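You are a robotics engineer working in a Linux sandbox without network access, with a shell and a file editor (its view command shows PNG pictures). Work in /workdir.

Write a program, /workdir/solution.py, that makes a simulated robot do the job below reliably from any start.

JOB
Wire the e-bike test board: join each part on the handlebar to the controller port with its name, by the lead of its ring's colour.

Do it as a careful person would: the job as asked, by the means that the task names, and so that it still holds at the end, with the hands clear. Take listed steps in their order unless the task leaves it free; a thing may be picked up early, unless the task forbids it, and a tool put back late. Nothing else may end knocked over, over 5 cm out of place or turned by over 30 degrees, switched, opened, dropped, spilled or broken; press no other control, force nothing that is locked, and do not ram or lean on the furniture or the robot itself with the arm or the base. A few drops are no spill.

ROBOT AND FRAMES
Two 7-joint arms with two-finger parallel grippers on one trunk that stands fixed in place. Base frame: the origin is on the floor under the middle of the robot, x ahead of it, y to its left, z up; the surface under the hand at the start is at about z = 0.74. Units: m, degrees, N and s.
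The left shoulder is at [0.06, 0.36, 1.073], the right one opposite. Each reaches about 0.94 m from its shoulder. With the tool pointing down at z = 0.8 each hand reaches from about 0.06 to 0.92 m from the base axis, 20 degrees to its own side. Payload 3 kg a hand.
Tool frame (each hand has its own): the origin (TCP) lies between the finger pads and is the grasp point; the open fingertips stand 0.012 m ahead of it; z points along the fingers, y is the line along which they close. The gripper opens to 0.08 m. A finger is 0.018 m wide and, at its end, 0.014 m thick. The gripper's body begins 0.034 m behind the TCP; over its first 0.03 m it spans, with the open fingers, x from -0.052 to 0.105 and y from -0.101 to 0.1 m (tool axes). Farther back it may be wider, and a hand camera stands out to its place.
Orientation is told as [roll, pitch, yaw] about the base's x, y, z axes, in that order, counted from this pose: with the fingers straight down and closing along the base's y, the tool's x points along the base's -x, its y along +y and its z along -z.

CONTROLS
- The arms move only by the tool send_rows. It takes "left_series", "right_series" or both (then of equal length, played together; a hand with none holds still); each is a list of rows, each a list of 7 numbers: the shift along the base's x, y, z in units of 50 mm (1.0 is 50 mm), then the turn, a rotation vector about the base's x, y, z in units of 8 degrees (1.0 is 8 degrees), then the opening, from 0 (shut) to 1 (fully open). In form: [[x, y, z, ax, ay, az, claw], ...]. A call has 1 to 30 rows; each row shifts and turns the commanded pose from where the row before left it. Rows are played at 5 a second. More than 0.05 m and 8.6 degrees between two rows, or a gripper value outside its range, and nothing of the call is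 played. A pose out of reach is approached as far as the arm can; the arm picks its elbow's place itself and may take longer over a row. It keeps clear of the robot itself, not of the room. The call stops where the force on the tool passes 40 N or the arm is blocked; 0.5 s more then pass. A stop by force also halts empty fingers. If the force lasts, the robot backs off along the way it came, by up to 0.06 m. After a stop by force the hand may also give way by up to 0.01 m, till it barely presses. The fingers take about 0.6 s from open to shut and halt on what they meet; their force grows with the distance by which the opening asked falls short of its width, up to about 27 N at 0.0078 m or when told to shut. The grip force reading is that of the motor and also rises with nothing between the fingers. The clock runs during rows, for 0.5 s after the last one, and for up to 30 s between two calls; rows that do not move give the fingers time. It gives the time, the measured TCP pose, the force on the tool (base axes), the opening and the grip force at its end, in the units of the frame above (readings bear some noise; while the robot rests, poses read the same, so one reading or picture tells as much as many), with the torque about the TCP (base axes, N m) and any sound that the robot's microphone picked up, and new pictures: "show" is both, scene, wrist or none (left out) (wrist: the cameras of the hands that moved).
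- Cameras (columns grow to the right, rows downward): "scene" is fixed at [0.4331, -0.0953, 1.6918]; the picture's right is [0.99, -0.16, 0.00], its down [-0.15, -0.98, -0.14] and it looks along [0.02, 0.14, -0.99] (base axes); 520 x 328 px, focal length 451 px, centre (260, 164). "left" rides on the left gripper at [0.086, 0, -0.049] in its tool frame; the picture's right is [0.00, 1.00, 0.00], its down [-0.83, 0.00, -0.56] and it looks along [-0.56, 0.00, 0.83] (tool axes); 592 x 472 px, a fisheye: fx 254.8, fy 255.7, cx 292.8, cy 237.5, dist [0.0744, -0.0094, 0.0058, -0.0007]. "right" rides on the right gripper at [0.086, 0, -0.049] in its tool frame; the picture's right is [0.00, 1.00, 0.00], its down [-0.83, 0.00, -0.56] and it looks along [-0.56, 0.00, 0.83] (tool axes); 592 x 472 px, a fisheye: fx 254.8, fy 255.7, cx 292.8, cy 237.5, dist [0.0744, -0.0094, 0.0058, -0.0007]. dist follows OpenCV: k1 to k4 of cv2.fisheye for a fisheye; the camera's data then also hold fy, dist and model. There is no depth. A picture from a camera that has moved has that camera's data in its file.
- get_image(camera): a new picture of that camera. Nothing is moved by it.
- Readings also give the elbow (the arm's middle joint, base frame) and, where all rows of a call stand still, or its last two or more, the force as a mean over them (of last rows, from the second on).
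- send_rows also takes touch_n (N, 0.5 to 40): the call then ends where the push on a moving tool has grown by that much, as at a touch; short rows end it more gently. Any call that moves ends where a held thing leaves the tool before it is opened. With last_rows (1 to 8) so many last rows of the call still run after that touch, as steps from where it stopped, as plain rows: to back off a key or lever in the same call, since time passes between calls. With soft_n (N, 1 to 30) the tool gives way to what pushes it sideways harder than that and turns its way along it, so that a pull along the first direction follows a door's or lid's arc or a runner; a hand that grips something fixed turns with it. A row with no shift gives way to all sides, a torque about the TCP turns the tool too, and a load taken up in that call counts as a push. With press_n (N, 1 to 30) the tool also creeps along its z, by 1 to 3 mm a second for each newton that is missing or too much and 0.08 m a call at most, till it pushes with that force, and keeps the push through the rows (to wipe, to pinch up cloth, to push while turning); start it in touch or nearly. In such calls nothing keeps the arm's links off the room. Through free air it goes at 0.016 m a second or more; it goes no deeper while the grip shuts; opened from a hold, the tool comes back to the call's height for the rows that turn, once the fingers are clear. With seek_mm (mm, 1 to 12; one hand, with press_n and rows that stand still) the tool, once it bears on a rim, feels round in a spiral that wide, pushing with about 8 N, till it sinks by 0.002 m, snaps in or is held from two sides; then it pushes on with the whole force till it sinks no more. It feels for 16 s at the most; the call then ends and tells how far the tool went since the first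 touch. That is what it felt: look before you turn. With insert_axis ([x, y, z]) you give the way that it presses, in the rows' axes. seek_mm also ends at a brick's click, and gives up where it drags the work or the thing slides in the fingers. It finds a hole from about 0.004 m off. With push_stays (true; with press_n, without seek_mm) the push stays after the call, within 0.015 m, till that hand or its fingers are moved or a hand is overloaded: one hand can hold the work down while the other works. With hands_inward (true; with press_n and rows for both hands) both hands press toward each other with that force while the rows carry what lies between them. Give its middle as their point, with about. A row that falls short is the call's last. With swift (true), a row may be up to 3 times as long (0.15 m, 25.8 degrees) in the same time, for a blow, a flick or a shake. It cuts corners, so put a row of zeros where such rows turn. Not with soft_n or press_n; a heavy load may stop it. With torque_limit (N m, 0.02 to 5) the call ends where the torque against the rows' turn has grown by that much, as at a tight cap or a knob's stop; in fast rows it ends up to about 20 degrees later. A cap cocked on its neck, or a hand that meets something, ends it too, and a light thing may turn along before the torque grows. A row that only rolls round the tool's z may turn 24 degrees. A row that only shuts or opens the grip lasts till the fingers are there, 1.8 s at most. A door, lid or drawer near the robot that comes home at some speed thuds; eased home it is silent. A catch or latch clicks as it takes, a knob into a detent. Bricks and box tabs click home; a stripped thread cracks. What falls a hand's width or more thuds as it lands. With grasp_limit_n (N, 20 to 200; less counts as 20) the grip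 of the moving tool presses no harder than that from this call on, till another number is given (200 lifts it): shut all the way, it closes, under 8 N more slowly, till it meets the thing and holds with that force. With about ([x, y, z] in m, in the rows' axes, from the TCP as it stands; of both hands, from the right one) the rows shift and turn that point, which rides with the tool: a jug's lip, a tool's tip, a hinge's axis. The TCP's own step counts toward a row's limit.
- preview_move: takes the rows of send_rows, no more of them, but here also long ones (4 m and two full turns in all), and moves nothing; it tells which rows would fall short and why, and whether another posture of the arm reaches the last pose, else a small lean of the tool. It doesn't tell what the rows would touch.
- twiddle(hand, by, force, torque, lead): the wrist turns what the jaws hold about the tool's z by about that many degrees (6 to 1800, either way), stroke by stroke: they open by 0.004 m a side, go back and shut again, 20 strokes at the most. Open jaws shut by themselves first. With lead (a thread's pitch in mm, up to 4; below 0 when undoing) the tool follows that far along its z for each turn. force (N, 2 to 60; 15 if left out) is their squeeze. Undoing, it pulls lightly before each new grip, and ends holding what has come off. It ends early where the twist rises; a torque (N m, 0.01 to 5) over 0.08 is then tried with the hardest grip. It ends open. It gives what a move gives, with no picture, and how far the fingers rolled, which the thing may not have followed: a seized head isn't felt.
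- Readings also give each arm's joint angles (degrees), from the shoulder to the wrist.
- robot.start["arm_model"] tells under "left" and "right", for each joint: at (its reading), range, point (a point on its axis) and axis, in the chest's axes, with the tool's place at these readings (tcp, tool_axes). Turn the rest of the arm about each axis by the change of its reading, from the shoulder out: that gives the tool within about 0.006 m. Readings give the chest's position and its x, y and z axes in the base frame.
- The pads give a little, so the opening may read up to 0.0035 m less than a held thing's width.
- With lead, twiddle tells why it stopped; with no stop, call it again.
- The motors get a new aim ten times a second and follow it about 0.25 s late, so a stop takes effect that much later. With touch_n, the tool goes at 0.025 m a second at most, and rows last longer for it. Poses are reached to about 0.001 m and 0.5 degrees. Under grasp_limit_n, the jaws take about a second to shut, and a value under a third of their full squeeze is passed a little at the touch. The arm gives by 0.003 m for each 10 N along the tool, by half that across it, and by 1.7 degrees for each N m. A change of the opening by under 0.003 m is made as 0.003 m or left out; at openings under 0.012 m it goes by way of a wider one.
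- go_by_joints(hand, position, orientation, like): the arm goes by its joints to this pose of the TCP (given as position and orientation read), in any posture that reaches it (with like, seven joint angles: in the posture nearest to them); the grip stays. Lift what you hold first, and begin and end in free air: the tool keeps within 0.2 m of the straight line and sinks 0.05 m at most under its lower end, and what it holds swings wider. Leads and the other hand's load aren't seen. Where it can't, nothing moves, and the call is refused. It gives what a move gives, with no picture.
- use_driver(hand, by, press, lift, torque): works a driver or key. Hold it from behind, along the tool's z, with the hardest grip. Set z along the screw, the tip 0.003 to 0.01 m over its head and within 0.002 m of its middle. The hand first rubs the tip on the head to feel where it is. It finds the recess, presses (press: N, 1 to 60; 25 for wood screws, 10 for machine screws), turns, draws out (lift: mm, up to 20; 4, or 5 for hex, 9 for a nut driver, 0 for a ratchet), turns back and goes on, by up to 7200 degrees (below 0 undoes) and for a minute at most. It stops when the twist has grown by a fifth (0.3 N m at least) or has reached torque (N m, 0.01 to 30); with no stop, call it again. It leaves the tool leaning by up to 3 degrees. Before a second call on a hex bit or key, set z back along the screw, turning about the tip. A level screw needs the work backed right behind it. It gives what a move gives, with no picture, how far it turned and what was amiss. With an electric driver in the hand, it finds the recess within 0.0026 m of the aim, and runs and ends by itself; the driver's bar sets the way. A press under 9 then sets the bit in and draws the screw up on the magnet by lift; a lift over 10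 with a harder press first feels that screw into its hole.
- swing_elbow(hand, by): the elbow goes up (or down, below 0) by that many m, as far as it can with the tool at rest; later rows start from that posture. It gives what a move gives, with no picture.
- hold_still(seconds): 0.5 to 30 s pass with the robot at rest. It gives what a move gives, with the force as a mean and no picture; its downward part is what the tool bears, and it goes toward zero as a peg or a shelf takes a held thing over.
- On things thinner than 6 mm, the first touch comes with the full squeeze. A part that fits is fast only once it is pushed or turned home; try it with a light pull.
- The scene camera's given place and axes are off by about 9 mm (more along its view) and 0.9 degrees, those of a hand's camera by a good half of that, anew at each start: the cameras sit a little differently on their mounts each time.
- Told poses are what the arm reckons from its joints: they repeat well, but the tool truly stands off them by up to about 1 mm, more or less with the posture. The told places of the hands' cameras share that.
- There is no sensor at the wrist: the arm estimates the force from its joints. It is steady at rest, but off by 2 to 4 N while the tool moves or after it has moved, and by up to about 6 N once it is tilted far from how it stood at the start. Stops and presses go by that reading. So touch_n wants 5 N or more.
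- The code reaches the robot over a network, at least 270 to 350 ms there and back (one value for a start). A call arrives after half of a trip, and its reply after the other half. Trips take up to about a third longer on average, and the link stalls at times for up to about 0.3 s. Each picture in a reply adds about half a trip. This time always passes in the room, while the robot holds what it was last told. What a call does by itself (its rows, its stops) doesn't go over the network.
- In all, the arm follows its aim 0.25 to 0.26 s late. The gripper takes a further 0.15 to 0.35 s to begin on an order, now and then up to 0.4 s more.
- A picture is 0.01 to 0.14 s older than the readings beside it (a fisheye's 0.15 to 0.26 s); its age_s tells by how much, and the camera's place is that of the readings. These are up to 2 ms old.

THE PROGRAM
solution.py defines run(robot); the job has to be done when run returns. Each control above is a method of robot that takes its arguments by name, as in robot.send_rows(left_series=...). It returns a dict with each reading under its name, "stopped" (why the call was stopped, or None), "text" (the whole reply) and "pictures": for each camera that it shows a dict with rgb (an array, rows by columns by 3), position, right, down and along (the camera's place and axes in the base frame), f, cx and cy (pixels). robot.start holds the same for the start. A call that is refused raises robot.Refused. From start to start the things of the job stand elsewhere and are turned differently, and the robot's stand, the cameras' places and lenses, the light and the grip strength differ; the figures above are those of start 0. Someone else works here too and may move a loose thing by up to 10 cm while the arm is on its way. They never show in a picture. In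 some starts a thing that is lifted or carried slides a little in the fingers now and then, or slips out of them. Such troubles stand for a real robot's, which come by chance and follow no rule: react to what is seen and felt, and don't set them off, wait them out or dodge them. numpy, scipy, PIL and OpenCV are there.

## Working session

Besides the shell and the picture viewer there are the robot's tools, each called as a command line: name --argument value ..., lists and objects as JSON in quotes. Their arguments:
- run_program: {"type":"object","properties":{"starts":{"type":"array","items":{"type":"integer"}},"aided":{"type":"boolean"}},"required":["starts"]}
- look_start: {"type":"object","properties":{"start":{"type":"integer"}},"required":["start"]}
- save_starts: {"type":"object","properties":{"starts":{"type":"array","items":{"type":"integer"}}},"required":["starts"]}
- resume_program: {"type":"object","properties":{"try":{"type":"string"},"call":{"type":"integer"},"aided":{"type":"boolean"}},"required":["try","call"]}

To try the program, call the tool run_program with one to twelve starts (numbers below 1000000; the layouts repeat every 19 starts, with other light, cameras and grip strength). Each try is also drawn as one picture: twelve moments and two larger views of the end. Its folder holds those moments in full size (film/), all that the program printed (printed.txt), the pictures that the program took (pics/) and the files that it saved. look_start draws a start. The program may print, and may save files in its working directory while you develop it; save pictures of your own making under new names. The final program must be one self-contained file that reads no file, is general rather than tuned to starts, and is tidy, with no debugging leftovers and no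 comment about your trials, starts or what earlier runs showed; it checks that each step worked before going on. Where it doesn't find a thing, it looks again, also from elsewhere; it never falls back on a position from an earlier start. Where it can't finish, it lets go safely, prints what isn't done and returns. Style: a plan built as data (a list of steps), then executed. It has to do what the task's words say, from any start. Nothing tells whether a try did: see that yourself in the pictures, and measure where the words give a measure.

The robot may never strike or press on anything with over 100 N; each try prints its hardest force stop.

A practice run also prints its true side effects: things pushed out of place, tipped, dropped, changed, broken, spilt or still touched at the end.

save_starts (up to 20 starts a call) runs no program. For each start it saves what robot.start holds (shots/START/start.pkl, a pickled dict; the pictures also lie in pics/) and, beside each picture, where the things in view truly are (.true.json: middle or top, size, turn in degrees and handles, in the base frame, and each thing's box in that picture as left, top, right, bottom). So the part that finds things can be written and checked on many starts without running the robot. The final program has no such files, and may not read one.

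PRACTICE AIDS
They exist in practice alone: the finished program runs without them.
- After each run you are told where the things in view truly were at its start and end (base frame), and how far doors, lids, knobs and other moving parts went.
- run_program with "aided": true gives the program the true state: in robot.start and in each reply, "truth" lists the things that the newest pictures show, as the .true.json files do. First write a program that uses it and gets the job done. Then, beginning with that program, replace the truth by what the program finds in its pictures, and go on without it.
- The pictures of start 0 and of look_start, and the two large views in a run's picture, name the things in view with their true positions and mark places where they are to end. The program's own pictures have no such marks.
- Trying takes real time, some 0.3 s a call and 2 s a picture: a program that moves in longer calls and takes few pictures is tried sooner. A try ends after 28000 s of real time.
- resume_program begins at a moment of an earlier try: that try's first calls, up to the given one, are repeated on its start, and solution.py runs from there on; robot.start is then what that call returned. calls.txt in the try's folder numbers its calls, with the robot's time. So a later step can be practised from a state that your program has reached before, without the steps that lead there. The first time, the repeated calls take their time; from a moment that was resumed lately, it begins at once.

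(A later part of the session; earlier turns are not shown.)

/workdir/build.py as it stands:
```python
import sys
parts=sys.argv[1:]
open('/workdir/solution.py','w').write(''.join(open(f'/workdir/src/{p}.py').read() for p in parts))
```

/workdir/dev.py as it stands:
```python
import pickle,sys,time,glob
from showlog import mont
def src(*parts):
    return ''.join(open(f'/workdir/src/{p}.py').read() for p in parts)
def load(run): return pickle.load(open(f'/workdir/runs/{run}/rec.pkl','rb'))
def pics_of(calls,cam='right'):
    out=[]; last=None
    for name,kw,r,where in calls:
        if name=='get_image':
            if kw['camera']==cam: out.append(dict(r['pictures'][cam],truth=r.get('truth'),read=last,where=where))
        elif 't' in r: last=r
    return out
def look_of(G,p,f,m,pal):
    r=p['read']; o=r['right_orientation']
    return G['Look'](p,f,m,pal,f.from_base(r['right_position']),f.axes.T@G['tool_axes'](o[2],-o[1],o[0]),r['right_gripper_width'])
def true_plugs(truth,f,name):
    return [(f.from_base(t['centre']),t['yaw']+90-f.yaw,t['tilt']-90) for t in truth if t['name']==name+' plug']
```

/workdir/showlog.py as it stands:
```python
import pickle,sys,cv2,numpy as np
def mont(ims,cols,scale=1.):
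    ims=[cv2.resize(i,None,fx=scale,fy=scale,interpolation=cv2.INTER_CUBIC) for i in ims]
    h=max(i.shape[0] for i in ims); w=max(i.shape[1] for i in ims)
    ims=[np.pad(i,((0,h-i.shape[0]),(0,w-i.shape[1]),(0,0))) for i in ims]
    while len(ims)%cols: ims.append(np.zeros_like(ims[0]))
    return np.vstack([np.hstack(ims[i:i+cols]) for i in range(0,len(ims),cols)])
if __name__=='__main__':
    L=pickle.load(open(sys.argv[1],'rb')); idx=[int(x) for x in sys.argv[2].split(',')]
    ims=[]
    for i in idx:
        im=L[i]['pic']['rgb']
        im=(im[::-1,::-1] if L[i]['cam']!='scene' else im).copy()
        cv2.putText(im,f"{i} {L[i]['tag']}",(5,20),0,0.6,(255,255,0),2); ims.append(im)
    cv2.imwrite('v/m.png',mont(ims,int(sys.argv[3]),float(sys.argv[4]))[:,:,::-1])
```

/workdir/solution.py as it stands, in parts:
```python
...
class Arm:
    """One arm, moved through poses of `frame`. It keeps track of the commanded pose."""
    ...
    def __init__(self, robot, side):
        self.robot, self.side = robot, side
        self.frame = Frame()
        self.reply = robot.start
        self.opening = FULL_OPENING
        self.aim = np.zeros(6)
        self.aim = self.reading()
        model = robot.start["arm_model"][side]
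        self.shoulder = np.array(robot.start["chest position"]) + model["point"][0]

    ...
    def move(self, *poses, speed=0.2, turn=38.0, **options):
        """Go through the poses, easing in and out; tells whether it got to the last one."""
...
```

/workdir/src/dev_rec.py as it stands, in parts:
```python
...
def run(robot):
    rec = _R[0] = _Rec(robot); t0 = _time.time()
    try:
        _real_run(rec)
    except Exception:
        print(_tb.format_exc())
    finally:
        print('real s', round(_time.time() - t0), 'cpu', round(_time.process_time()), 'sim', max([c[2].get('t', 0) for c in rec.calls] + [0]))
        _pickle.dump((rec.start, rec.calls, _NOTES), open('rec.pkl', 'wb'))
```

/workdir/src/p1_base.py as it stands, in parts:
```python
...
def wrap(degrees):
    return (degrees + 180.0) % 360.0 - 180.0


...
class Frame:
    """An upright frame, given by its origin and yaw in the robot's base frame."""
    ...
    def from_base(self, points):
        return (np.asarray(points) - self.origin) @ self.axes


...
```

```bash
cd /workdir && sed -i 's/print(_tb.format_exc())/print(_tb.format_exc()[-400:])/' src/dev_rec.py && cat > tl.py <<'EOF'
from dev import *
import numpy as np
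exec(src('p1_base'))
np.set_printoptions(suppress=True,precision=1,linewidth=220)
names=['orange','yellow','green','blue','red']
def I(v): return '('+','.join(f'{x:.0f}' for x in v)+')'
def F(v): return '('+','.join(f'{x:.1f}' for x in v)+')'
def pose(p): return I(np.r_[p[:3]*1e3,p[3:]])
def timeline(run,verbose=0,lo=0,hi=10**9):
    st,calls,notes=load(run)
    fr=[n for n in notes if n[1]=='scene']; f=Frame(*fr[-1][3]) if fr else Frame()
    def truth(i,lead,near=None):
        for c in calls[:i][::-1]:
            if c[0]=='get_image' and 'truth' in c[2]:
                t=true_plugs(c[2]['truth'],f,names[lead])
                if near is None: return t
                return min(t,key=lambda t:np.linalg.norm(t[0]-near)) if t else None
        return [] if near is None else None
    def tp(t): return I(np.r_[t[0]*1e3,wrap(t[1]),t[2]]) if t else '-'
    def pl(p): return I(np.r_[p['centre']*1e3,wrap(p['heading']),p['pitch']])+f"{p['score']:.2f}"
    def T(i): return next((c[2]['t'] for c in calls[:i][::-1] if 't' in c[2]),0)
    lead=None; seats=[]; done=0
    for n in notes+[(len(calls),'end')]:
        i,k=n[:2]
        for j in range(done,i):
            name,kw,r,where=calls[j]
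            if not lo<=j<=hi: continue
            odd=name=='send_rows' and 'press_n' not in kw and (r.get('stopped') or 'heard' in r['text'])
            if name=='send_rows' and 'right_series' in kw and (odd or verbose):
                o=r['right_orientation']; heard=[l for l in r['text'].split('\n') if l.startswith('heard')]
                print(f"    #{j} t{r['t']:.0f} {'/'.join(w for w in where[1:4] if w not in('move','run','execute'))} {pose(np.r_[f.from_base(r['right_position']),wrap(o[2]-f.yaw),-o[1],o[0]])} F{I(np.array(r['right_ft_force'])@f.axes)} w{r['right_gripper_width']*1e3:.1f} {(r['stopped'] or '')[:110]} {heard or ''}")
            elif name=='get_image' and verbose and lead is not None and 'truth' in r: print(f'    #{j} {kw["camera"]}',*[tp(t) for t in truth(j+1,lead)])
        done=i
        if k=='step': lead=n[2][2]
        if not lo<=i<=hi: seats=[]; continue
        if k=='step':
            if n[2][0] in('take',) or verbose: print(f'#{i} t{T(i):.0f}',n[2][0],n[2][1],names[lead] if lead is not None else '')
        elif k=='seat':
            if n[4] or n[6]>0.3: seats.append(f"{n[3]}{'*' if n[4] else '?'}{n[5][1]*1e3:.1f}/{n[6]:.2f}")
        elif k=='scene':
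            ps=n[2]['plugs']; print(f'  #{i} survey',[len(p) for p in ps],' '.join(seats)); seats=[]
            if lead is not None: print('     found',*[pl(p) for p in ps[lead]],'true',*[tp(t) for t in truth(i,lead)])
        elif k=='hover':
            g=n[2]; print(f"  #{i} hover {'sq' if g['square'] else 'pinch'} {pose(g['pose'])} o{g['opening']*1e3:.0f} c{g['cost']:.1f} fit {pl(n[3])} true {tp(truth(i,lead,g['plug']['centre']))}")
        elif k=='hold':
            h,p,q=n[2:5]; t=truth(i,lead,p[:3]); rel=lambda c:F(np.array([c[0]-p[0],c[1]-p[1],p[2]-c[2]])*1e3)
            print(f"  #{i} hold ({h['ahead']*1e3:.1f},{h['below']*1e3:.1f},p{p[4]-h['tilt']:.0f}) fit {rel(q['centre'])} p{q['pitch']:.0f} {q['score']:.2f}"+(f" true {rel(t[0])} p{t[2]:.0f}" if t else ''))
        elif k=='seek':
            s,near,end,want,text=n[2:7]; print(f"  #{i} seek {s} end-want {F((end-want)[:3]*1e3)} {'SNAP' if 'snap' in text else 'NO '+text.split(chr(10))[-1][-150:]} {T(i)-T(i-1):.0f}s")
        elif k=='column':
            if abs(n[3])>1e-6: print(f'  column {n[3]*1e3:.0f}')
        elif k!='end': print('  ',k,*n[2:])
if __name__=='__main__': timeline(sys.argv[1],*map(int,sys.argv[2:]))
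EOF
python tl.py 008_start10; python tl.py 008_start3 1 14 44
```

```text
  #17 survey [2, 2, 2, 2, 2] 
#17 t26 take (1, 20.0) yellow
  #19 hover pinch (-189,-46,16,22,28) o26 c7.7 fit (-182,-44,5,-176,1)0.33 true (-187,-45,6,-177,0)
  #28 survey [2, 2, 2, 2, 2] 
     found (169,-28,6,3,3)0.81 (-185,-45,5,-178,1)0.75 true (-187,-45,6,-177,0) (169,-28,6,3,0)
#28 t55 take (3, 20.0) blue
  #30 hover sq (225,-175,15,-8,20) o22 c0.0 fit (230,-175,5,-9,-2)0.79 true (228,-175,7,-9,0)
  #38 hold (3.1,8.8,p-0) fit (0.9,0.7,9.7) p-2 0.68 true (-0.3,1.0,8.7) p0
  #40 seek 2 end-want (-0.1,2.5,0.9) SNAP 12s
#42 t112 take (3, 28.0) blue
  #49 survey [2, 2, 2, 1, 2] 2*-0.5/0.86
     found (251,-128,5,18,-1)0.85 true (250,-128,7,19,0) (-0,-13,41,92,-2)
  #51 hover sq (247,-130,16,18,28) o22 c2.4 fit (252,-128,5,19,-1)0.78 true (250,-128,7,19,0)
  #57 hold (3.0,11.4,p-0) fit (0.2,5.1,8.1) p13 0.67 true (-0.3,1.4,11.9) p0
  #59 seek 8 end-want (0.6,-1.5,-0.5) NO chest axes: [[1.0, 0.0, 0.0004], [0.0, 1.0, 0.0], [-0.0004, 0.0, 1.0]] 18s
    #62 t175 set_down/let_go (230,-124,21,10,20,-0) F(-1,-1,0) w11.7 stopped in row 7 (right hand): the force on the tool changed by as much as was asked; the commanded pose now l 
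  #73 survey [2, 2, 2, 1, 2] 2*-1.0/0.87
     found (228,-121,5,22,-2)0.85 true (227,-120,7,23,-1) (-0,-13,40,91,-1)
#73 t192 take (3, 28.0) blue
  #75 hover sq (218,-125,16,22,28) o22 c1.2 fit (229,-120,5,23,-2)0.81 true (227,-120,7,23,-1)
  #81 hold (9.9,9.2,p-0) fit (0.8,7.7,6.3) p9 0.61 true (0.6,7.8,9.7) p0
  #83 seek 8 end-want (-0.6,2.4,0.1) SNAP 6s
#85 t228 take (2, 20.0) green
  #92 survey [1, 2, 2, 0, 2] 2*-0.8/0.86 8*2.3/0.58
     found (147,-185,6,-8,-2)0.81 (-206,-180,5,-178,-3)0.84 true (-207,-181,6,-178,0) (147,-185,7,-8,0)
  #94 hover sq (143,-184,15,-8,20) o22 c0.0 fit (148,-185,5,-8,-2)0.69 true (147,-185,7,-8,0)
  column -40
  #102 hold (4.3,8.4,p0) fit (1.0,0.3,9.0) p-3 0.61 true (0.1,3.0,8.9) p0
  #104 seek 4 end-want (-0.8,1.7,0.4) SNAP 5s
#106 t284 take (2, 28.0) green
  #113 survey [1, 2, 0, 0, 2] 4*-0.8/0.83 2*-0.9/0.83 8*2.1/0.55
     found true (82,-260,-132,-111,-86) (79,-13,40,90,-1)
  #120 survey [1, 2, 0, 0, 2] 4*-0.8/0.80 2*-1.0/0.83 8*2.9/0.53
     found true (82,-260,-132,-111,-86) (79,-13,40,90,-1)
  #127 survey [1, 2, 0, 0, 2] 4*-0.4/0.83 2*-0.7/0.83 8*2.8/0.55
     found true (82,-260,-132,-111,-86) (79,-13,40,90,-1)
    #15 t26 travel/survey (-80,-31,226,90,-18,0) F(3,-1,-1) w80.0  
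  #17 survey [2, 2, 2, 2, 2] 
#17 t26 take (0, 20.0) orange
    #17 t45 travel/pick (222,-141,56,1,20,-0) F(3,-0,-0) w22.1  
    #18 right (-128,-148,6,-179,0) (228,-141,6,1,0)
  #19 hover sq (223,-140,15,1,20) o22 c0.0 fit (229,-141,5,1,1)0.75 true (228,-141,6,1,0)
    #19 t49 pick/take (224,-141,16,1,20,-0) F(3,-1,0) w22.1  
    #20 t51 grip/pick/take (225,-141,15,1,20,-0) F(3,-1,0) w11.8  
#21 t51 draw_out () orange
    #21 t55 carry/draw_out (389,-121,391,10,50,0) F(3,-1,-2) w12.0  
#22 t55 lay_tail (1,) orange
    #22 t58 carry/lay_tail (229,-92,391,90,50,0) F(1,-1,-3) w12.0  
    #23 t62 carry/lay_tail (-1,-141,171,150,20,0) F(1,-1,-1) w12.0  
#24 t62 bring (1,) orange
    #24 t66 carry/bring (-41,-43,99,90,20,-0) F(1,-2,-1) w11.8  
    #25 t68 carry/bring (-41,-43,49,90,20,-0) F(2,-1,0) w11.8  
#26 t68 plug_in (1,) orange
    #26 right (198,-104,7,35,0) (-41,-40,40,90,0)
  #27 hold (4.1,8.8,p0) fit (-0.5,6.3,10.5) p-0 0.62 true (-0.3,3.1,8.8) p0
    #27 t70 carry/plug_in (-41,-33,49,90,20,-0) F(2,-2,-1) w11.8  
    #28 t75 plug_in (-40,-17,49,90,18,-0) F(2,-2,-3) w11.8 stopped in row 2 (right hand): it sank and bears again, or is held from two sides; the commanded pose is now t ['heard: snap']
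  #29 seek 1 end-want (0.3,1.4,0.1) SNAP 5s
    #29 t76 grip/release/plug_in (-40,-17,49,90,18,-0) F(1,-3,-2) w19.8  
    #30 t79 plug_in (-40,-61,149,90,18,-0) F(2,-2,-3) w19.8  
#31 t79 take (0, 28.0) orange
    #31 t80 survey/find_grasp (-41,-61,200,90,18,-0) F(1,-1,-1) w19.8  
    #32 t83 travel/survey (-80,-30,219,90,-18,0) F(4,1,-2) w80.0  
    #33 right (198,-104,7,35,0) (-40,-14,40,90,-1)
    #34 t86 travel/survey (100,-149,190,90,-0,0) F(3,1,-0) w80.0  
    #35 right (198,-104,7,35,0) (-40,-14,40,90,-1)
    #36 t88 travel/survey (249,-90,210,90,-18,-0) F(2,-1,-0) w80.0  
    #37 right (198,-104,7,35,0) (-40,-14,40,90,-1)
  #38 survey [1, 2, 2, 2, 2] 1*-0.8/0.84
     found (198,-104,5,34,2)0.88 true (198,-104,7,35,0) (-40,-14,40,90,-1)
    #38 t98 travel/pick (195,-106,55,34,28,-0) F(2,-2,0) w21.8  
    #39 right (198,-104,7,35,0) (-40,-14,40,90,-1)
  #40 hover sq (194,-106,16,34,28) o22 c0.0 fit (200,-102,5,35,3)0.91 true (198,-104,7,35,0)
    #40 t102 pick/take (197,-103,16,35,28,-0) F(2,-1,-2) w21.8  
    #41 t103 grip/pick/take (197,-103,16,35,28,-0) F(2,-1,-1) w12.0  
#42 t103 swing_in () orange
    #42 t106 carry/swing_in (117,-104,150,35,28,-0) F(1,-1,-1) w12.0  
#43 t106 bring (5,) orange
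    #43 t109 carry/bring (-190,12,155,90,28,0) F(2,-3,-1) w12.0  
    #44 t111 carry/bring (-190,12,105,90,28,0) F(1,-3,0) w12.0  
```

View /workdir/runs/008_start10/film.png

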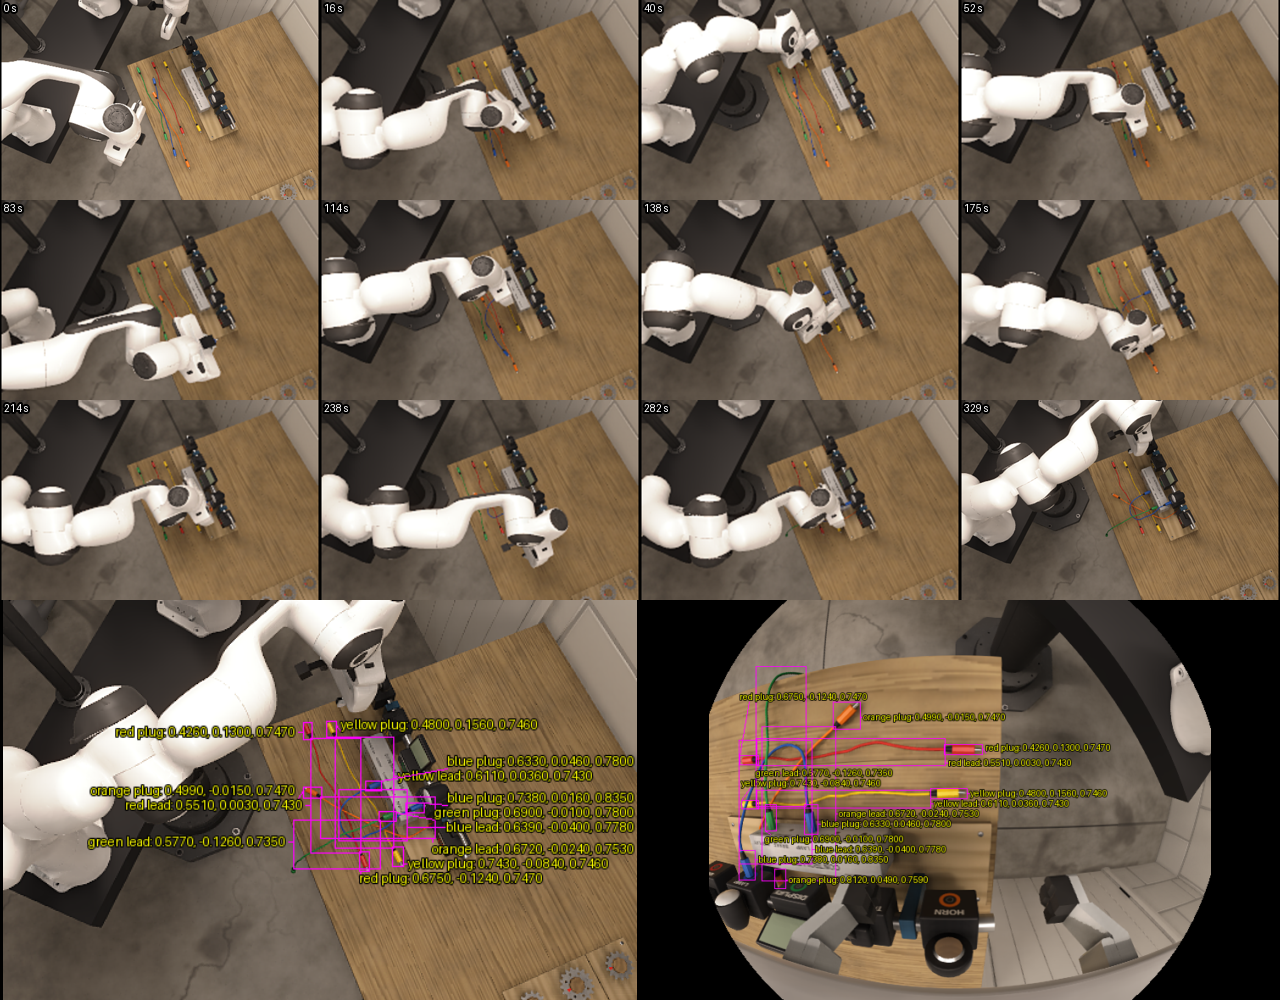

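```bash
cd /workdir && cat > vw.py <<'EOF'
from dev import *
import cv2,numpy as np
# vw.py run idx,idx,... cols scale
st,calls,notes=load(sys.argv[1]); ims=[]
for i in map(int,sys.argv[2].split(',')):
    while calls[i][0]!='get_image': i+=1
    cam=calls[i][1]['camera']; im=calls[i][2]['pictures'][cam]['rgb']
    im=(im[::-1,::-1][:, 50:-50] if cam!='scene' else im).copy()
    im=np.clip(im*min(2.0,150/np.percentile(im.max(2),80)),0,255).astype(np.uint8)
    cv2.putText(im,str(i),(5,20),0,0.6,(255,255,0),2); ims.append(im)
cv2.imwrite('v/m.png',mont(ims,int(sys.argv[3]),float(sys.argv[4]))[:,:,::-1])
EOF
python vw.py 008_start10 46,56,70,74,80,89 3 0.9; python tl.py 008_start10 1 50 92 | grep -v ' right '
```

```text
  #51 hover sq (247,-130,16,18,28) o22 c2.4 fit (252,-128,5,19,-1)0.78 true (250,-128,7,19,0)
    #51 t134 pick/take (248,-128,18,19,28,0) F(-1,-3,5) w22.2  
    #52 t136 grip/pick/take (248,-127,18,19,28,0) F(-1,0,5) w11.5  
#53 t136 swing_in () blue
    #53 t138 carry/swing_in (170,-115,149,19,28,0) F(-1,-0,2) w11.7  
#54 t138 bring (8,) blue
    #54 t142 carry/bring (96,12,155,90,28,-0) F(0,-1,2) w11.7  
    #55 t144 carry/bring (96,12,106,90,28,0) F(1,-1,0) w11.7  
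#56 t144 plug_in (8,) blue
  #57 hold (3.0,11.4,p-0) fit (0.2,5.1,8.1) p13 0.67 true (-0.3,1.4,11.9) p0
    #57 t147 carry/plug_in (95,22,105,90,28,0) F(0,-2,1) w11.7  
    #58 t165 plug_in (96,34,106,90,28,2) F(-8,-8,8) w11.7  
  #59 seek 8 end-want (0.6,-1.5,-0.5) NO chest axes: [[1.0, 0.0, 0.0004], [0.0, 1.0, 0.0], [-0.0004, 0.0, 1.0]] 18s
    #59 t167 carry/plug_in (100,13,104,89,28,0) F(0,1,0) w11.7  
    #60 t169 carry/let_go (100,-106,150,89,28,0) F(0,-0,1) w11.7  
    #61 t173 carry/set_down (230,-124,40,10,20,-0) F(0,-0,-1) w11.7  
    #62 t175 set_down/let_go (230,-124,21,10,20,-0) F(-1,-1,0) w11.7 stopped in row 7 (right hand): the force on the tool changed by as much as was asked; the commanded pose now l 
    #63 t177 grip/release/set_down (230,-124,22,10,20,-0) F(-1,-1,0) w19.7  
    #64 t179 grip/release/let_go (230,-124,22,10,20,-0) F(-1,-1,0) w25.8  
    #65 t181 let_go (229,-124,201,10,20,0) F(0,-1,0) w25.8  
    #66 t183 survey/look_over (229,-123,202,10,20,0) F(0,-1,0) w25.8  
    #67 t186 travel/survey (249,-91,210,90,-18,0) F(1,0,-2) w80.0  
    #69 t189 travel/survey (100,-150,190,90,0,0) F(-0,-0,1) w80.0  
    #71 t192 travel/survey (-81,-30,220,90,-18,-0) F(-0,-0,-0) w80.0  
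  #73 survey [2, 2, 2, 1, 2] 2*-1.0/0.87
     found (228,-121,5,22,-2)0.85 true (227,-120,7,23,-1) (-0,-13,40,91,-1)
#73 t192 take (3, 28.0) blue
    #73 t203 travel/pick (218,-125,56,22,28,-0) F(-0,-2,1) w22.1  
  #75 hover sq (218,-125,16,22,28) o22 c1.2 fit (229,-120,5,23,-2)0.81 true (227,-120,7,23,-1)
    #75 t207 pick/take (220,-124,16,23,28,0) F(-0,-1,1) w22.1  
    #76 t209 grip/pick/take (220,-124,16,23,28,0) F(-1,-0,1) w12.2  
#77 t209 swing_in () blue
    #77 t211 carry/swing_in (140,-113,151,23,28,0) F(0,-2,0) w12.0  
#78 t211 bring (8,) blue
    #78 t214 carry/bring (95,5,154,90,28,0) F(-0,-0,0) w12.0  
    #79 t217 carry/bring (95,5,104,90,28,0) F(1,-1,1) w12.0  
#80 t217 plug_in (8,) blue
  #81 hold (9.9,9.2,p-0) fit (0.8,7.7,6.3) p9 0.61 true (0.6,7.8,9.7) p0
    #81 t219 carry/plug_in (95,14,104,90,28,0) F(1,-1,1) w12.0  
    #82 t225 plug_in (94,31,104,90,26,1) F(1,-1,1) w12.0 stopped in row 2 (right hand): it sank and bears again, or is held from two sides; the commanded pose is now t ['heard: snap']
  #83 seek 8 end-want (-0.6,2.4,0.1) SNAP 6s
    #83 t226 grip/release/plug_in (94,31,104,90,26,1) F(1,-1,2) w20.0  
    #84 t228 plug_in (94,-14,203,90,26,0) F(1,-1,1) w20.0  
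#85 t228 take (2, 20.0) green
    #85 t230 survey/find_grasp (94,-14,204,90,26,0) F(1,-1,1) w20.0  
    #86 t232 travel/survey (-80,-30,220,90,-18,-0) F(-0,-1,-0) w79.7  
    #88 t235 travel/survey (100,-150,189,90,-0,0) F(-0,-1,0) w79.7  
    #90 t238 travel/survey (249,-90,209,90,-18,0) F(1,-0,-1) w79.7  
  #92 survey [1, 2, 2, 0, 2] 2*-0.8/0.86 8*2.3/0.58
     found (147,-185,6,-8,-2)0.81 (-206,-180,5,-178,-3)0.84 true (-207,-181,6,-178,0) (147,-185,7,-8,0)
    #92 t248 travel/pick (142,-184,55,-8,20,-0) F(-0,-2,0) w22.1  
```

View /workdir/v/m.png

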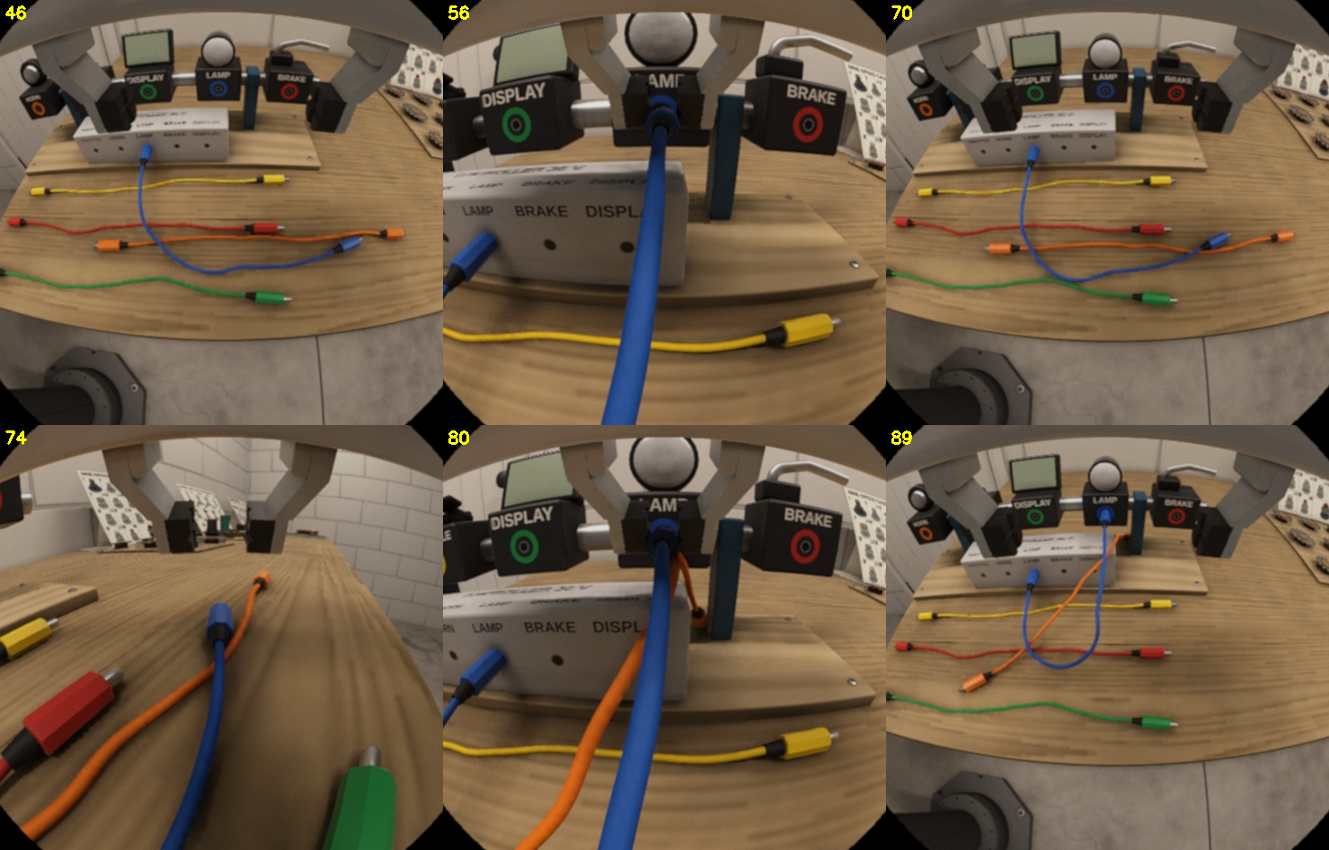

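```bash
cd /workdir && python - <<'EOF'
from dev import *
st,calls,notes=load('008_start10')
print(calls[58][2]['text'][-900:]); print([k for k in calls[58][2]])
for r in ('008_start0','008_start4'):
    st,calls,notes=load(r); print([n[3] for n in notes if n[1]=='scene'][0],[(n[0],n[2][0]) for n in notes if n[1]=='step'])
EOF
sed -n 18,26p runs/008_start0/calls.txt | cut -c1-150
```

```text
.2492, 0.6004, 1.0997]
left_orientation: [0.0, 0.0, 0.1]
left_ft_force: [0.3, 2.2, -1.2]
left_mean force: [0.02, 1.78, -1.45]
left_torque: [-0.27, -0.03, -0.03]
left_gripper_width: 0.08
left_gripper_force: 0.1
left_joint angles: [-15.4, -53.8, -29.7, 153.8, -24.2, 77.3, -28.3]
left_elbow: [-0.1558, 0.343, 1.317]
right_position: [0.7352, 0.0116, 0.8462]
right_orientation: [1.9, -27.8, 44.7]
right_ft_force: [-11.5, -0.3, 7.8]
right_mean force: [-6.51, -5.11, 1.73]
right_torque: [-0.14, 0.17, 0.1]
right_gripper_width: 0.0117
right_gripper_force: 33.8
right_joint angles: [-3.4, 55.8, 36.0, 89.4, -39.9, 20.6, 2.8]
right_elbow: [0.3609, -0.3291, 1.196]
right joints allow a turn about the tool's z of: [170.0, -220.0]
the right tool went since the first touch: [0.0038, 0.0019, 0.0004]
chest position: [-0.0006, 0.0001, 1.0731]
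chest axes: [[1.0, 0.0, 0.0004], [0.0, 1.0, 0.0], [-0.0004, 0.0, 1.0]]
['stopped', 'text', 't', 'left_position', 'left_orientation', 'left_ft_force', 'left_mean force', 'left_torque', 'left_gripper_width', 'left_gripper_force', 'left_joint angles', 'left_elbow', 'right_position', 'right_orientation', 'right_ft_force', 'right_mean force', 'right_torque', 'right_gripper_width', 'right_gripper_force', 'right_joint angles', 'right_elbow', "right joints allow a turn about the tool's z of", 'the right tool went since the first touch', 'chest position', 'chest axes', 'truth', 'pictures']
(array([0.57189519, 0.05669883, 0.73968136]), -44.94451325164785) [(0, 'find_board'), (4, 'read_names'), (17, 'take'), (21, 'draw_out'), (22, 'lay_tail'), (24, 'bring'), (26, 'plug_in'), (31, 'take')]
(array([0.64214309, 0.05608992, 0.74010153]), -45.097337965533185) [(0, 'find_board'), (4, 'read_names'), (17, 'take'), (21, 'draw_out'), (22, 'lay_tail'), (24, 'bring'), (26, 'plug_in'), (31, 'take')]
18 43.3 s send_rows
19 43.6 s get_image
20 47.0 s send_rows
21 48.9 s send_rows
22 53.5 s send_rows
23 57.0 s send_rows
24 61.5 s send_rows
25 64.8 s send_rows
26 67.0 s send_rows
```

```bash
cd /workdir && cat > src/x_lay.py <<'EOF'


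def run(robot):
    arm = Arm(robot, 'right'); arm.opening = 0.0
    f = arm.frame = Frame((0.5717, 0.0563, 0.74), -45)
    def show():
        truth = robot.get_image(camera='scene')['truth']
        ps = [(f.from_base(t['centre']), wrap(t['yaw'] + 135), t['tilt'] - 90) for t in truth if t['name'] == 'green plug']
        ps = [p for p in ps if np.linalg.norm(p[0] - arm.pose[:3]) > 0.03]
        return ' '.join('%d,%d,%d h%d p%d' % (*(p[0] * 1e3), p[1], p[2]) for p in ps)
    def go(*poses):
        for p in poses:
            arm.move(p, speed=0.12); print('%d,%d,%d h%d l%d' % (*(arm.pose[:3] * 1e3), *arm.pose[3:]), '->', show())
    print(show())
    for up in (0.08,):
        u = up + 0.29
        go((u - 0.02, -0.09, 0.39, 90, 50), (u - 0.02, -0.09, 0.39, 90, 50), (u - 0.05, -0.10, 0.34, 115, 45), (u - 0.13, -0.14, 0.28, 155, 30), (u - 0.25, -0.14, 0.17, 150, 20), (up, -0.07, 0.15, 90, 20), (up, -0.045, 0.05, 90, 20))
    arm.move((0.08, -0.07, 0.15, 90, 20), (0.2, -0.1, 0.42, 150, 30))
    print('B')
    go((0.26, -0.11, 0.40, 170, 30), (0.26, -0.11, 0.40, 170, 30), (0.25, -0.11, 0.34, 170, 30), (0.20, -0.11, 0.29, 170, 25), (0.13, -0.11, 0.22, 170, 20), (0.05, -0.11, 0.14, 170, 20), (0.04, -0.09, 0.14, 130, 20), (0.04, -0.07, 0.14, 90, 20), (0.04, -0.045, 0.05, 90, 20))
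EOF
python build.py p1_base x_lay && python - <<'EOF'
s=open('/workdir/solution.py').read()
s=s.replace('model = robot.start["arm_model"][side]','model = {"point": [[0.06, -0.36, 0]]}')
open('/workdir/solution.py','w').write(s)
import pickle
m=pickle.load(open('/workdir/shots/0/start.pkl','rb'))['arm_model']['right']; print(m['range'],m['point'][0])
EOF
```

```text
[[-164.0, 164.0], [-99.0, 99.0], [-164.0, 164.0], [6.0, 174.0], [-164.0, 164.0], [-33.0, 179.0], [-209.0, 119.0]] [0.06, -0.36, 0.0]
```

resume_program --try "008_start0" --call 22 --aided true

```text
start 0: the program ran to its end; ended at 102 s after 34 calls; force stops 0; side effects: eb green lead b is still touched; picture: runs/009_start0/film.png
truly, at the start (base frame, m): orange lead middle [0.502, -0.077, 0.743]; orange plug middle [0.378, 0.05, 0.746], turned 44.0 degrees; orange plug middle [0.626, -0.204, 0.746], turned -136.0 degrees; yellow lead middle [0.543, 0.039, 0.743]; yellow plug middle [0.42, 0.168, 0.746], turned 43.0 degrees; yellow plug middle [0.665, -0.09, 0.746], turned -137.0 degrees; green lead middle [0.43, -0.043, 0.743]; green plug middle [0.314, 0.092, 0.746], turned 40.0 degrees; green plug middle [0.545, -0.178, 0.746], turned -140.0 degrees; blue lead middle [0.475, -0.013, 0.743]; blue plug middle [0.349, 0.113, 0.746], turned 45.0 degrees; blue plug middle [0.601, -0.138, 0.746], turned -135.0 degrees; red lead middle [0.545, -0.037, 0.743]; red plug middle [0.416, 0.086, 0.746], turned 47.0 degrees; red plug middle [0.674, -0.159, 0.746], turned -133.0 degrees
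truly, at the end (base frame, m): orange lead middle [0.494, -0.085, 0.743]; orange plug middle [0.379, 0.05, 0.747], turned 45.0 degrees; orange plug middle [0.61, -0.22, 0.747], turned -136.0 degrees; yellow lead middle [0.543, 0.039, 0.743]; yellow plug middle [0.42, 0.168, 0.746], turned 43.0 degrees; yellow plug middle [0.665, -0.09, 0.746], turned -137.0 degrees; green lead middle [0.478, -0.121, 0.724]; green plug middle [0.443, -0.177, 0.584], turned 130.0 degrees; green plug middle [0.571, -0.002, 0.78], turned -45.0 degrees; blue lead middle [0.475, -0.013, 0.743]; blue plug middle [0.349, 0.113, 0.746], turned 45.0 degrees; blue plug middle [0.601, -0.138, 0.746], turned -135.0 degrees; red lead middle [0.545, -0.037, 0.743]; red plug middle [0.416, 0.086, 0.746], turned 47.0 degrees; red plug middle [0.674, -0.159, 0.747], turned -133.0 degrees
445,-125,61 h-172 p-67
350,-90,389 h90 l50 -> 267,-142,59 h-101 p-75
350,-90,389 h90 l50 -> 392,-133,49 h-89 p-81
320,-100,339 h114 l45 -> 337,-152,21 h-81 p-59
240,-140,279 h155 l30 -> 332,-161,12 h-73 p-25
120,-140,169 h150 l20 -> 339,6,7 h56 p0
79,-69,149 h90 l20 -> 305,-39,7 h39 p0
80,-44,49 h90 l20 -> 303,-35,7 h48 p0
B
259,-109,399 h170 l29 -> 370,-108,75 h-10 p-81
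259,-109,399 h170 l29 -> 278,-147,70 h-18 p-80
249,-110,338 h170 l29 -> 283,-144,21 h-13 p-63
199,-110,288 h170 l25 -> 291,-142,16 h-7 p-40
130,-110,218 h170 l20 -> 285,-132,11 h-1 p-24
49,-109,138 h170 l20 -> 98,-231,-140 h-54 p-74
40,-90,139 h130 l20 -> 110,-248,-140 h-73 p-88
40,-69,139 h90 l19 -> 94,-243,-131 h-94 p-88
39,-44,48 h90 l19 -> 74,-255,-156 h-95 p-87
```

```bash
cd /workdir && cat > src/x_lay.py <<'EOF'


def run(robot):
    arm = Arm(robot, 'right'); arm.opening = 0.0
    f = arm.frame = Frame((0.5717, 0.0563, 0.74), -45)
    def show():
        truth = robot.get_image(camera='scene')['truth']
        ps = [(f.from_base(t['centre']), wrap(t['yaw'] + 135), t['tilt'] - 90) for t in truth if t['name'] == 'green plug']
        ps = [p for p in ps if np.linalg.norm(p[0] - arm.pose[:3]) > 0.03]
        return ' '.join('%d,%d,%d h%d p%d' % (*(p[0] * 1e3), p[1], p[2]) for p in ps)
    def go(*poses):
        arm.move(*poses, speed=0.12); print('%d,%d,%d h%d l%d' % (*(arm.pose[:3] * 1e3), *arm.pose[3:]), '->', show())
    arm.move(np.r_[arm.pose[:2], 0.05, arm.pose[3:]], (0.3, -0.15, 0.14, 0, 30))
    for i, (up, T, n, h) in enumerate(((0.08, 0.38, -0.05, 120), (0.08, 0.38, -0.05, 120), (0.08, 0.35, -0.05, 120), (0.0, 0.32, -0.05, 120), (0, 0.32, -0.03, 100), (0, 0.32, -0.08, 145), (-0.08, 0.24, -0.05, 120), (-0.08, 0.32, -0.05, 120))):
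        print('port', up, T, n, h)
        path = [[(T + 0.08, -0.11, 0.33, 15, 45)], [(T + 0.05, -0.07, 0.345, 50, 50), (T, -0.05, 0.345, 90, 50)], [(T - 0.12, n, 0.315, h - 5, 45)], [(T - 0.24, n, 0.225, h, 30)], [(min(up, T - 0.30), n, 0.15, h - 10, 20)], [(up, -0.045, 0.13, 90, 20), (up, -0.045, 0.05, 90, 20)]]
        if i in (0, 3):
            for p in path: go(*p)
        else:
            go(*sum(path, []))
        arm.move((up, -0.045, 0.15, 90, 20), (up + 0.1, -0.05, 0.30, 100, 40), (up + 0.22, -0.05, 0.345, 90, 50))
EOF
cat > xb.sh <<'EOF'
python build.py "$@" && sed -i 's/model = robot.start\["arm_model"\]\[side\]/model = {"point": [[0.06, -0.36, 0]]}/' solution.py
EOF
sh xb.sh p1_base x_lay
```

```text
(no output)
```

resume_program --try "008_start0" --call 21 --aided true

```text
start 0: the program ran to its end; ended at 186 s after 51 calls; force stops 0; side effects: eb green lead b is still touched; picture: runs/010_start0/film.png
truly, at the start (base frame, m): orange lead middle [0.502, -0.077, 0.743]; orange plug middle [0.378, 0.05, 0.746], turned 44.0 degrees; orange plug middle [0.626, -0.204, 0.746], turned -136.0 degrees; yellow lead middle [0.543, 0.039, 0.743]; yellow plug middle [0.42, 0.168, 0.746], turned 43.0 degrees; yellow plug middle [0.665, -0.09, 0.746], turned -137.0 degrees; green lead middle [0.43, -0.043, 0.743]; green plug middle [0.314, 0.092, 0.746], turned 40.0 degrees; green plug middle [0.545, -0.178, 0.746], turned -140.0 degrees; blue lead middle [0.475, -0.013, 0.743]; blue plug middle [0.349, 0.113, 0.746], turned 45.0 degrees; blue plug middle [0.601, -0.138, 0.746], turned -135.0 degrees; red lead middle [0.545, -0.037, 0.743]; red plug middle [0.416, 0.086, 0.746], turned 47.0 degrees; red plug middle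 [0.674, -0.159, 0.746], turned -133.0 degrees
truly, at the end (base frame, m): orange lead middle [0.505, -0.076, 0.743]; orange plug middle [0.379, 0.05, 0.747], turned 44.0 degrees; orange plug middle [0.632, -0.201, 0.746], turned -136.0 degrees; yellow lead middle [0.543, 0.039, 0.743]; yellow plug middle [0.42, 0.168, 0.746], turned 43.0 degrees; yellow plug middle [0.665, -0.09, 0.746], turned -137.0 degrees; green lead middle [0.584, -0.132, 0.929]; green plug middle [0.543, -0.126, 0.761], turned 135.0 degrees; green plug middle [0.64, -0.076, 1.077], turned -46.0 degrees; blue lead middle [0.475, -0.013, 0.743]; blue plug middle [0.349, 0.113, 0.746], turned 45.0 degrees; blue plug middle [0.601, -0.138, 0.746], turned -135.0 degrees; red lead middle [0.545, -0.037, 0.743]; red plug middle [0.416, 0.086, 0.746], turned 47.0 degrees; red plug middle [0.674, -0.159, 0.747], turned -133.0 degrees
port 0.08 0.38 -0.05 120
459,-109,329 h15 l44 -> 449,-108,18 h-165 p-46
380,-49,345 h90 l50 -> 445,-105,20 h-108 p-56
260,-50,315 h115 l45 -> 392,-111,15 h-53 p-37
140,-49,225 h120 l30 -> 387,-109,11 h-17 p-24
81,-49,149 h110 l20 -> 339,-116,7 h16 p0
80,-45,49 h90 l20 -> 338,-114,7 h16 p0
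port 0.08 0.38 -0.05 120
81,-45,49 h90 l19 -> 279,-139,7 h38 p0
port 0.08 0.35 -0.05 120
80,-45,49 h90 l20 -> 311,-38,7 h41 p0
port 0.0 0.32 -0.05 120
400,-110,329 h15 l45 -> 238,-123,20 h-167 p-54
321,-50,344 h90 l50 -> 252,-126,21 h-122 p-60
201,-50,314 h115 l44 -> 242,-141,19 h-91 p-50
81,-51,224 h120 l29 -> 257,-128,9 h-41 p-11
1,-50,148 h110 l20 -> 268,-147,7 h10 p0
0,-45,48 h90 l19 -> 257,-152,6 h7 p0
port 0 0.32 -0.03 100
1,-46,49 h90 l19 -> 230,-159,7 h23 p0
port 0 0.32 -0.08 145
1,-46,49 h90 l20 -> 262,-145,6 h13 p0
port -0.08 0.24 -0.05 120
-79,-47,49 h90 l20 -> 181,-149,7 h5 p0
port -0.08 0.32 -0.05 120
-79,-47,50 h90 l20 -> 180,-153,7 h4 p0
```

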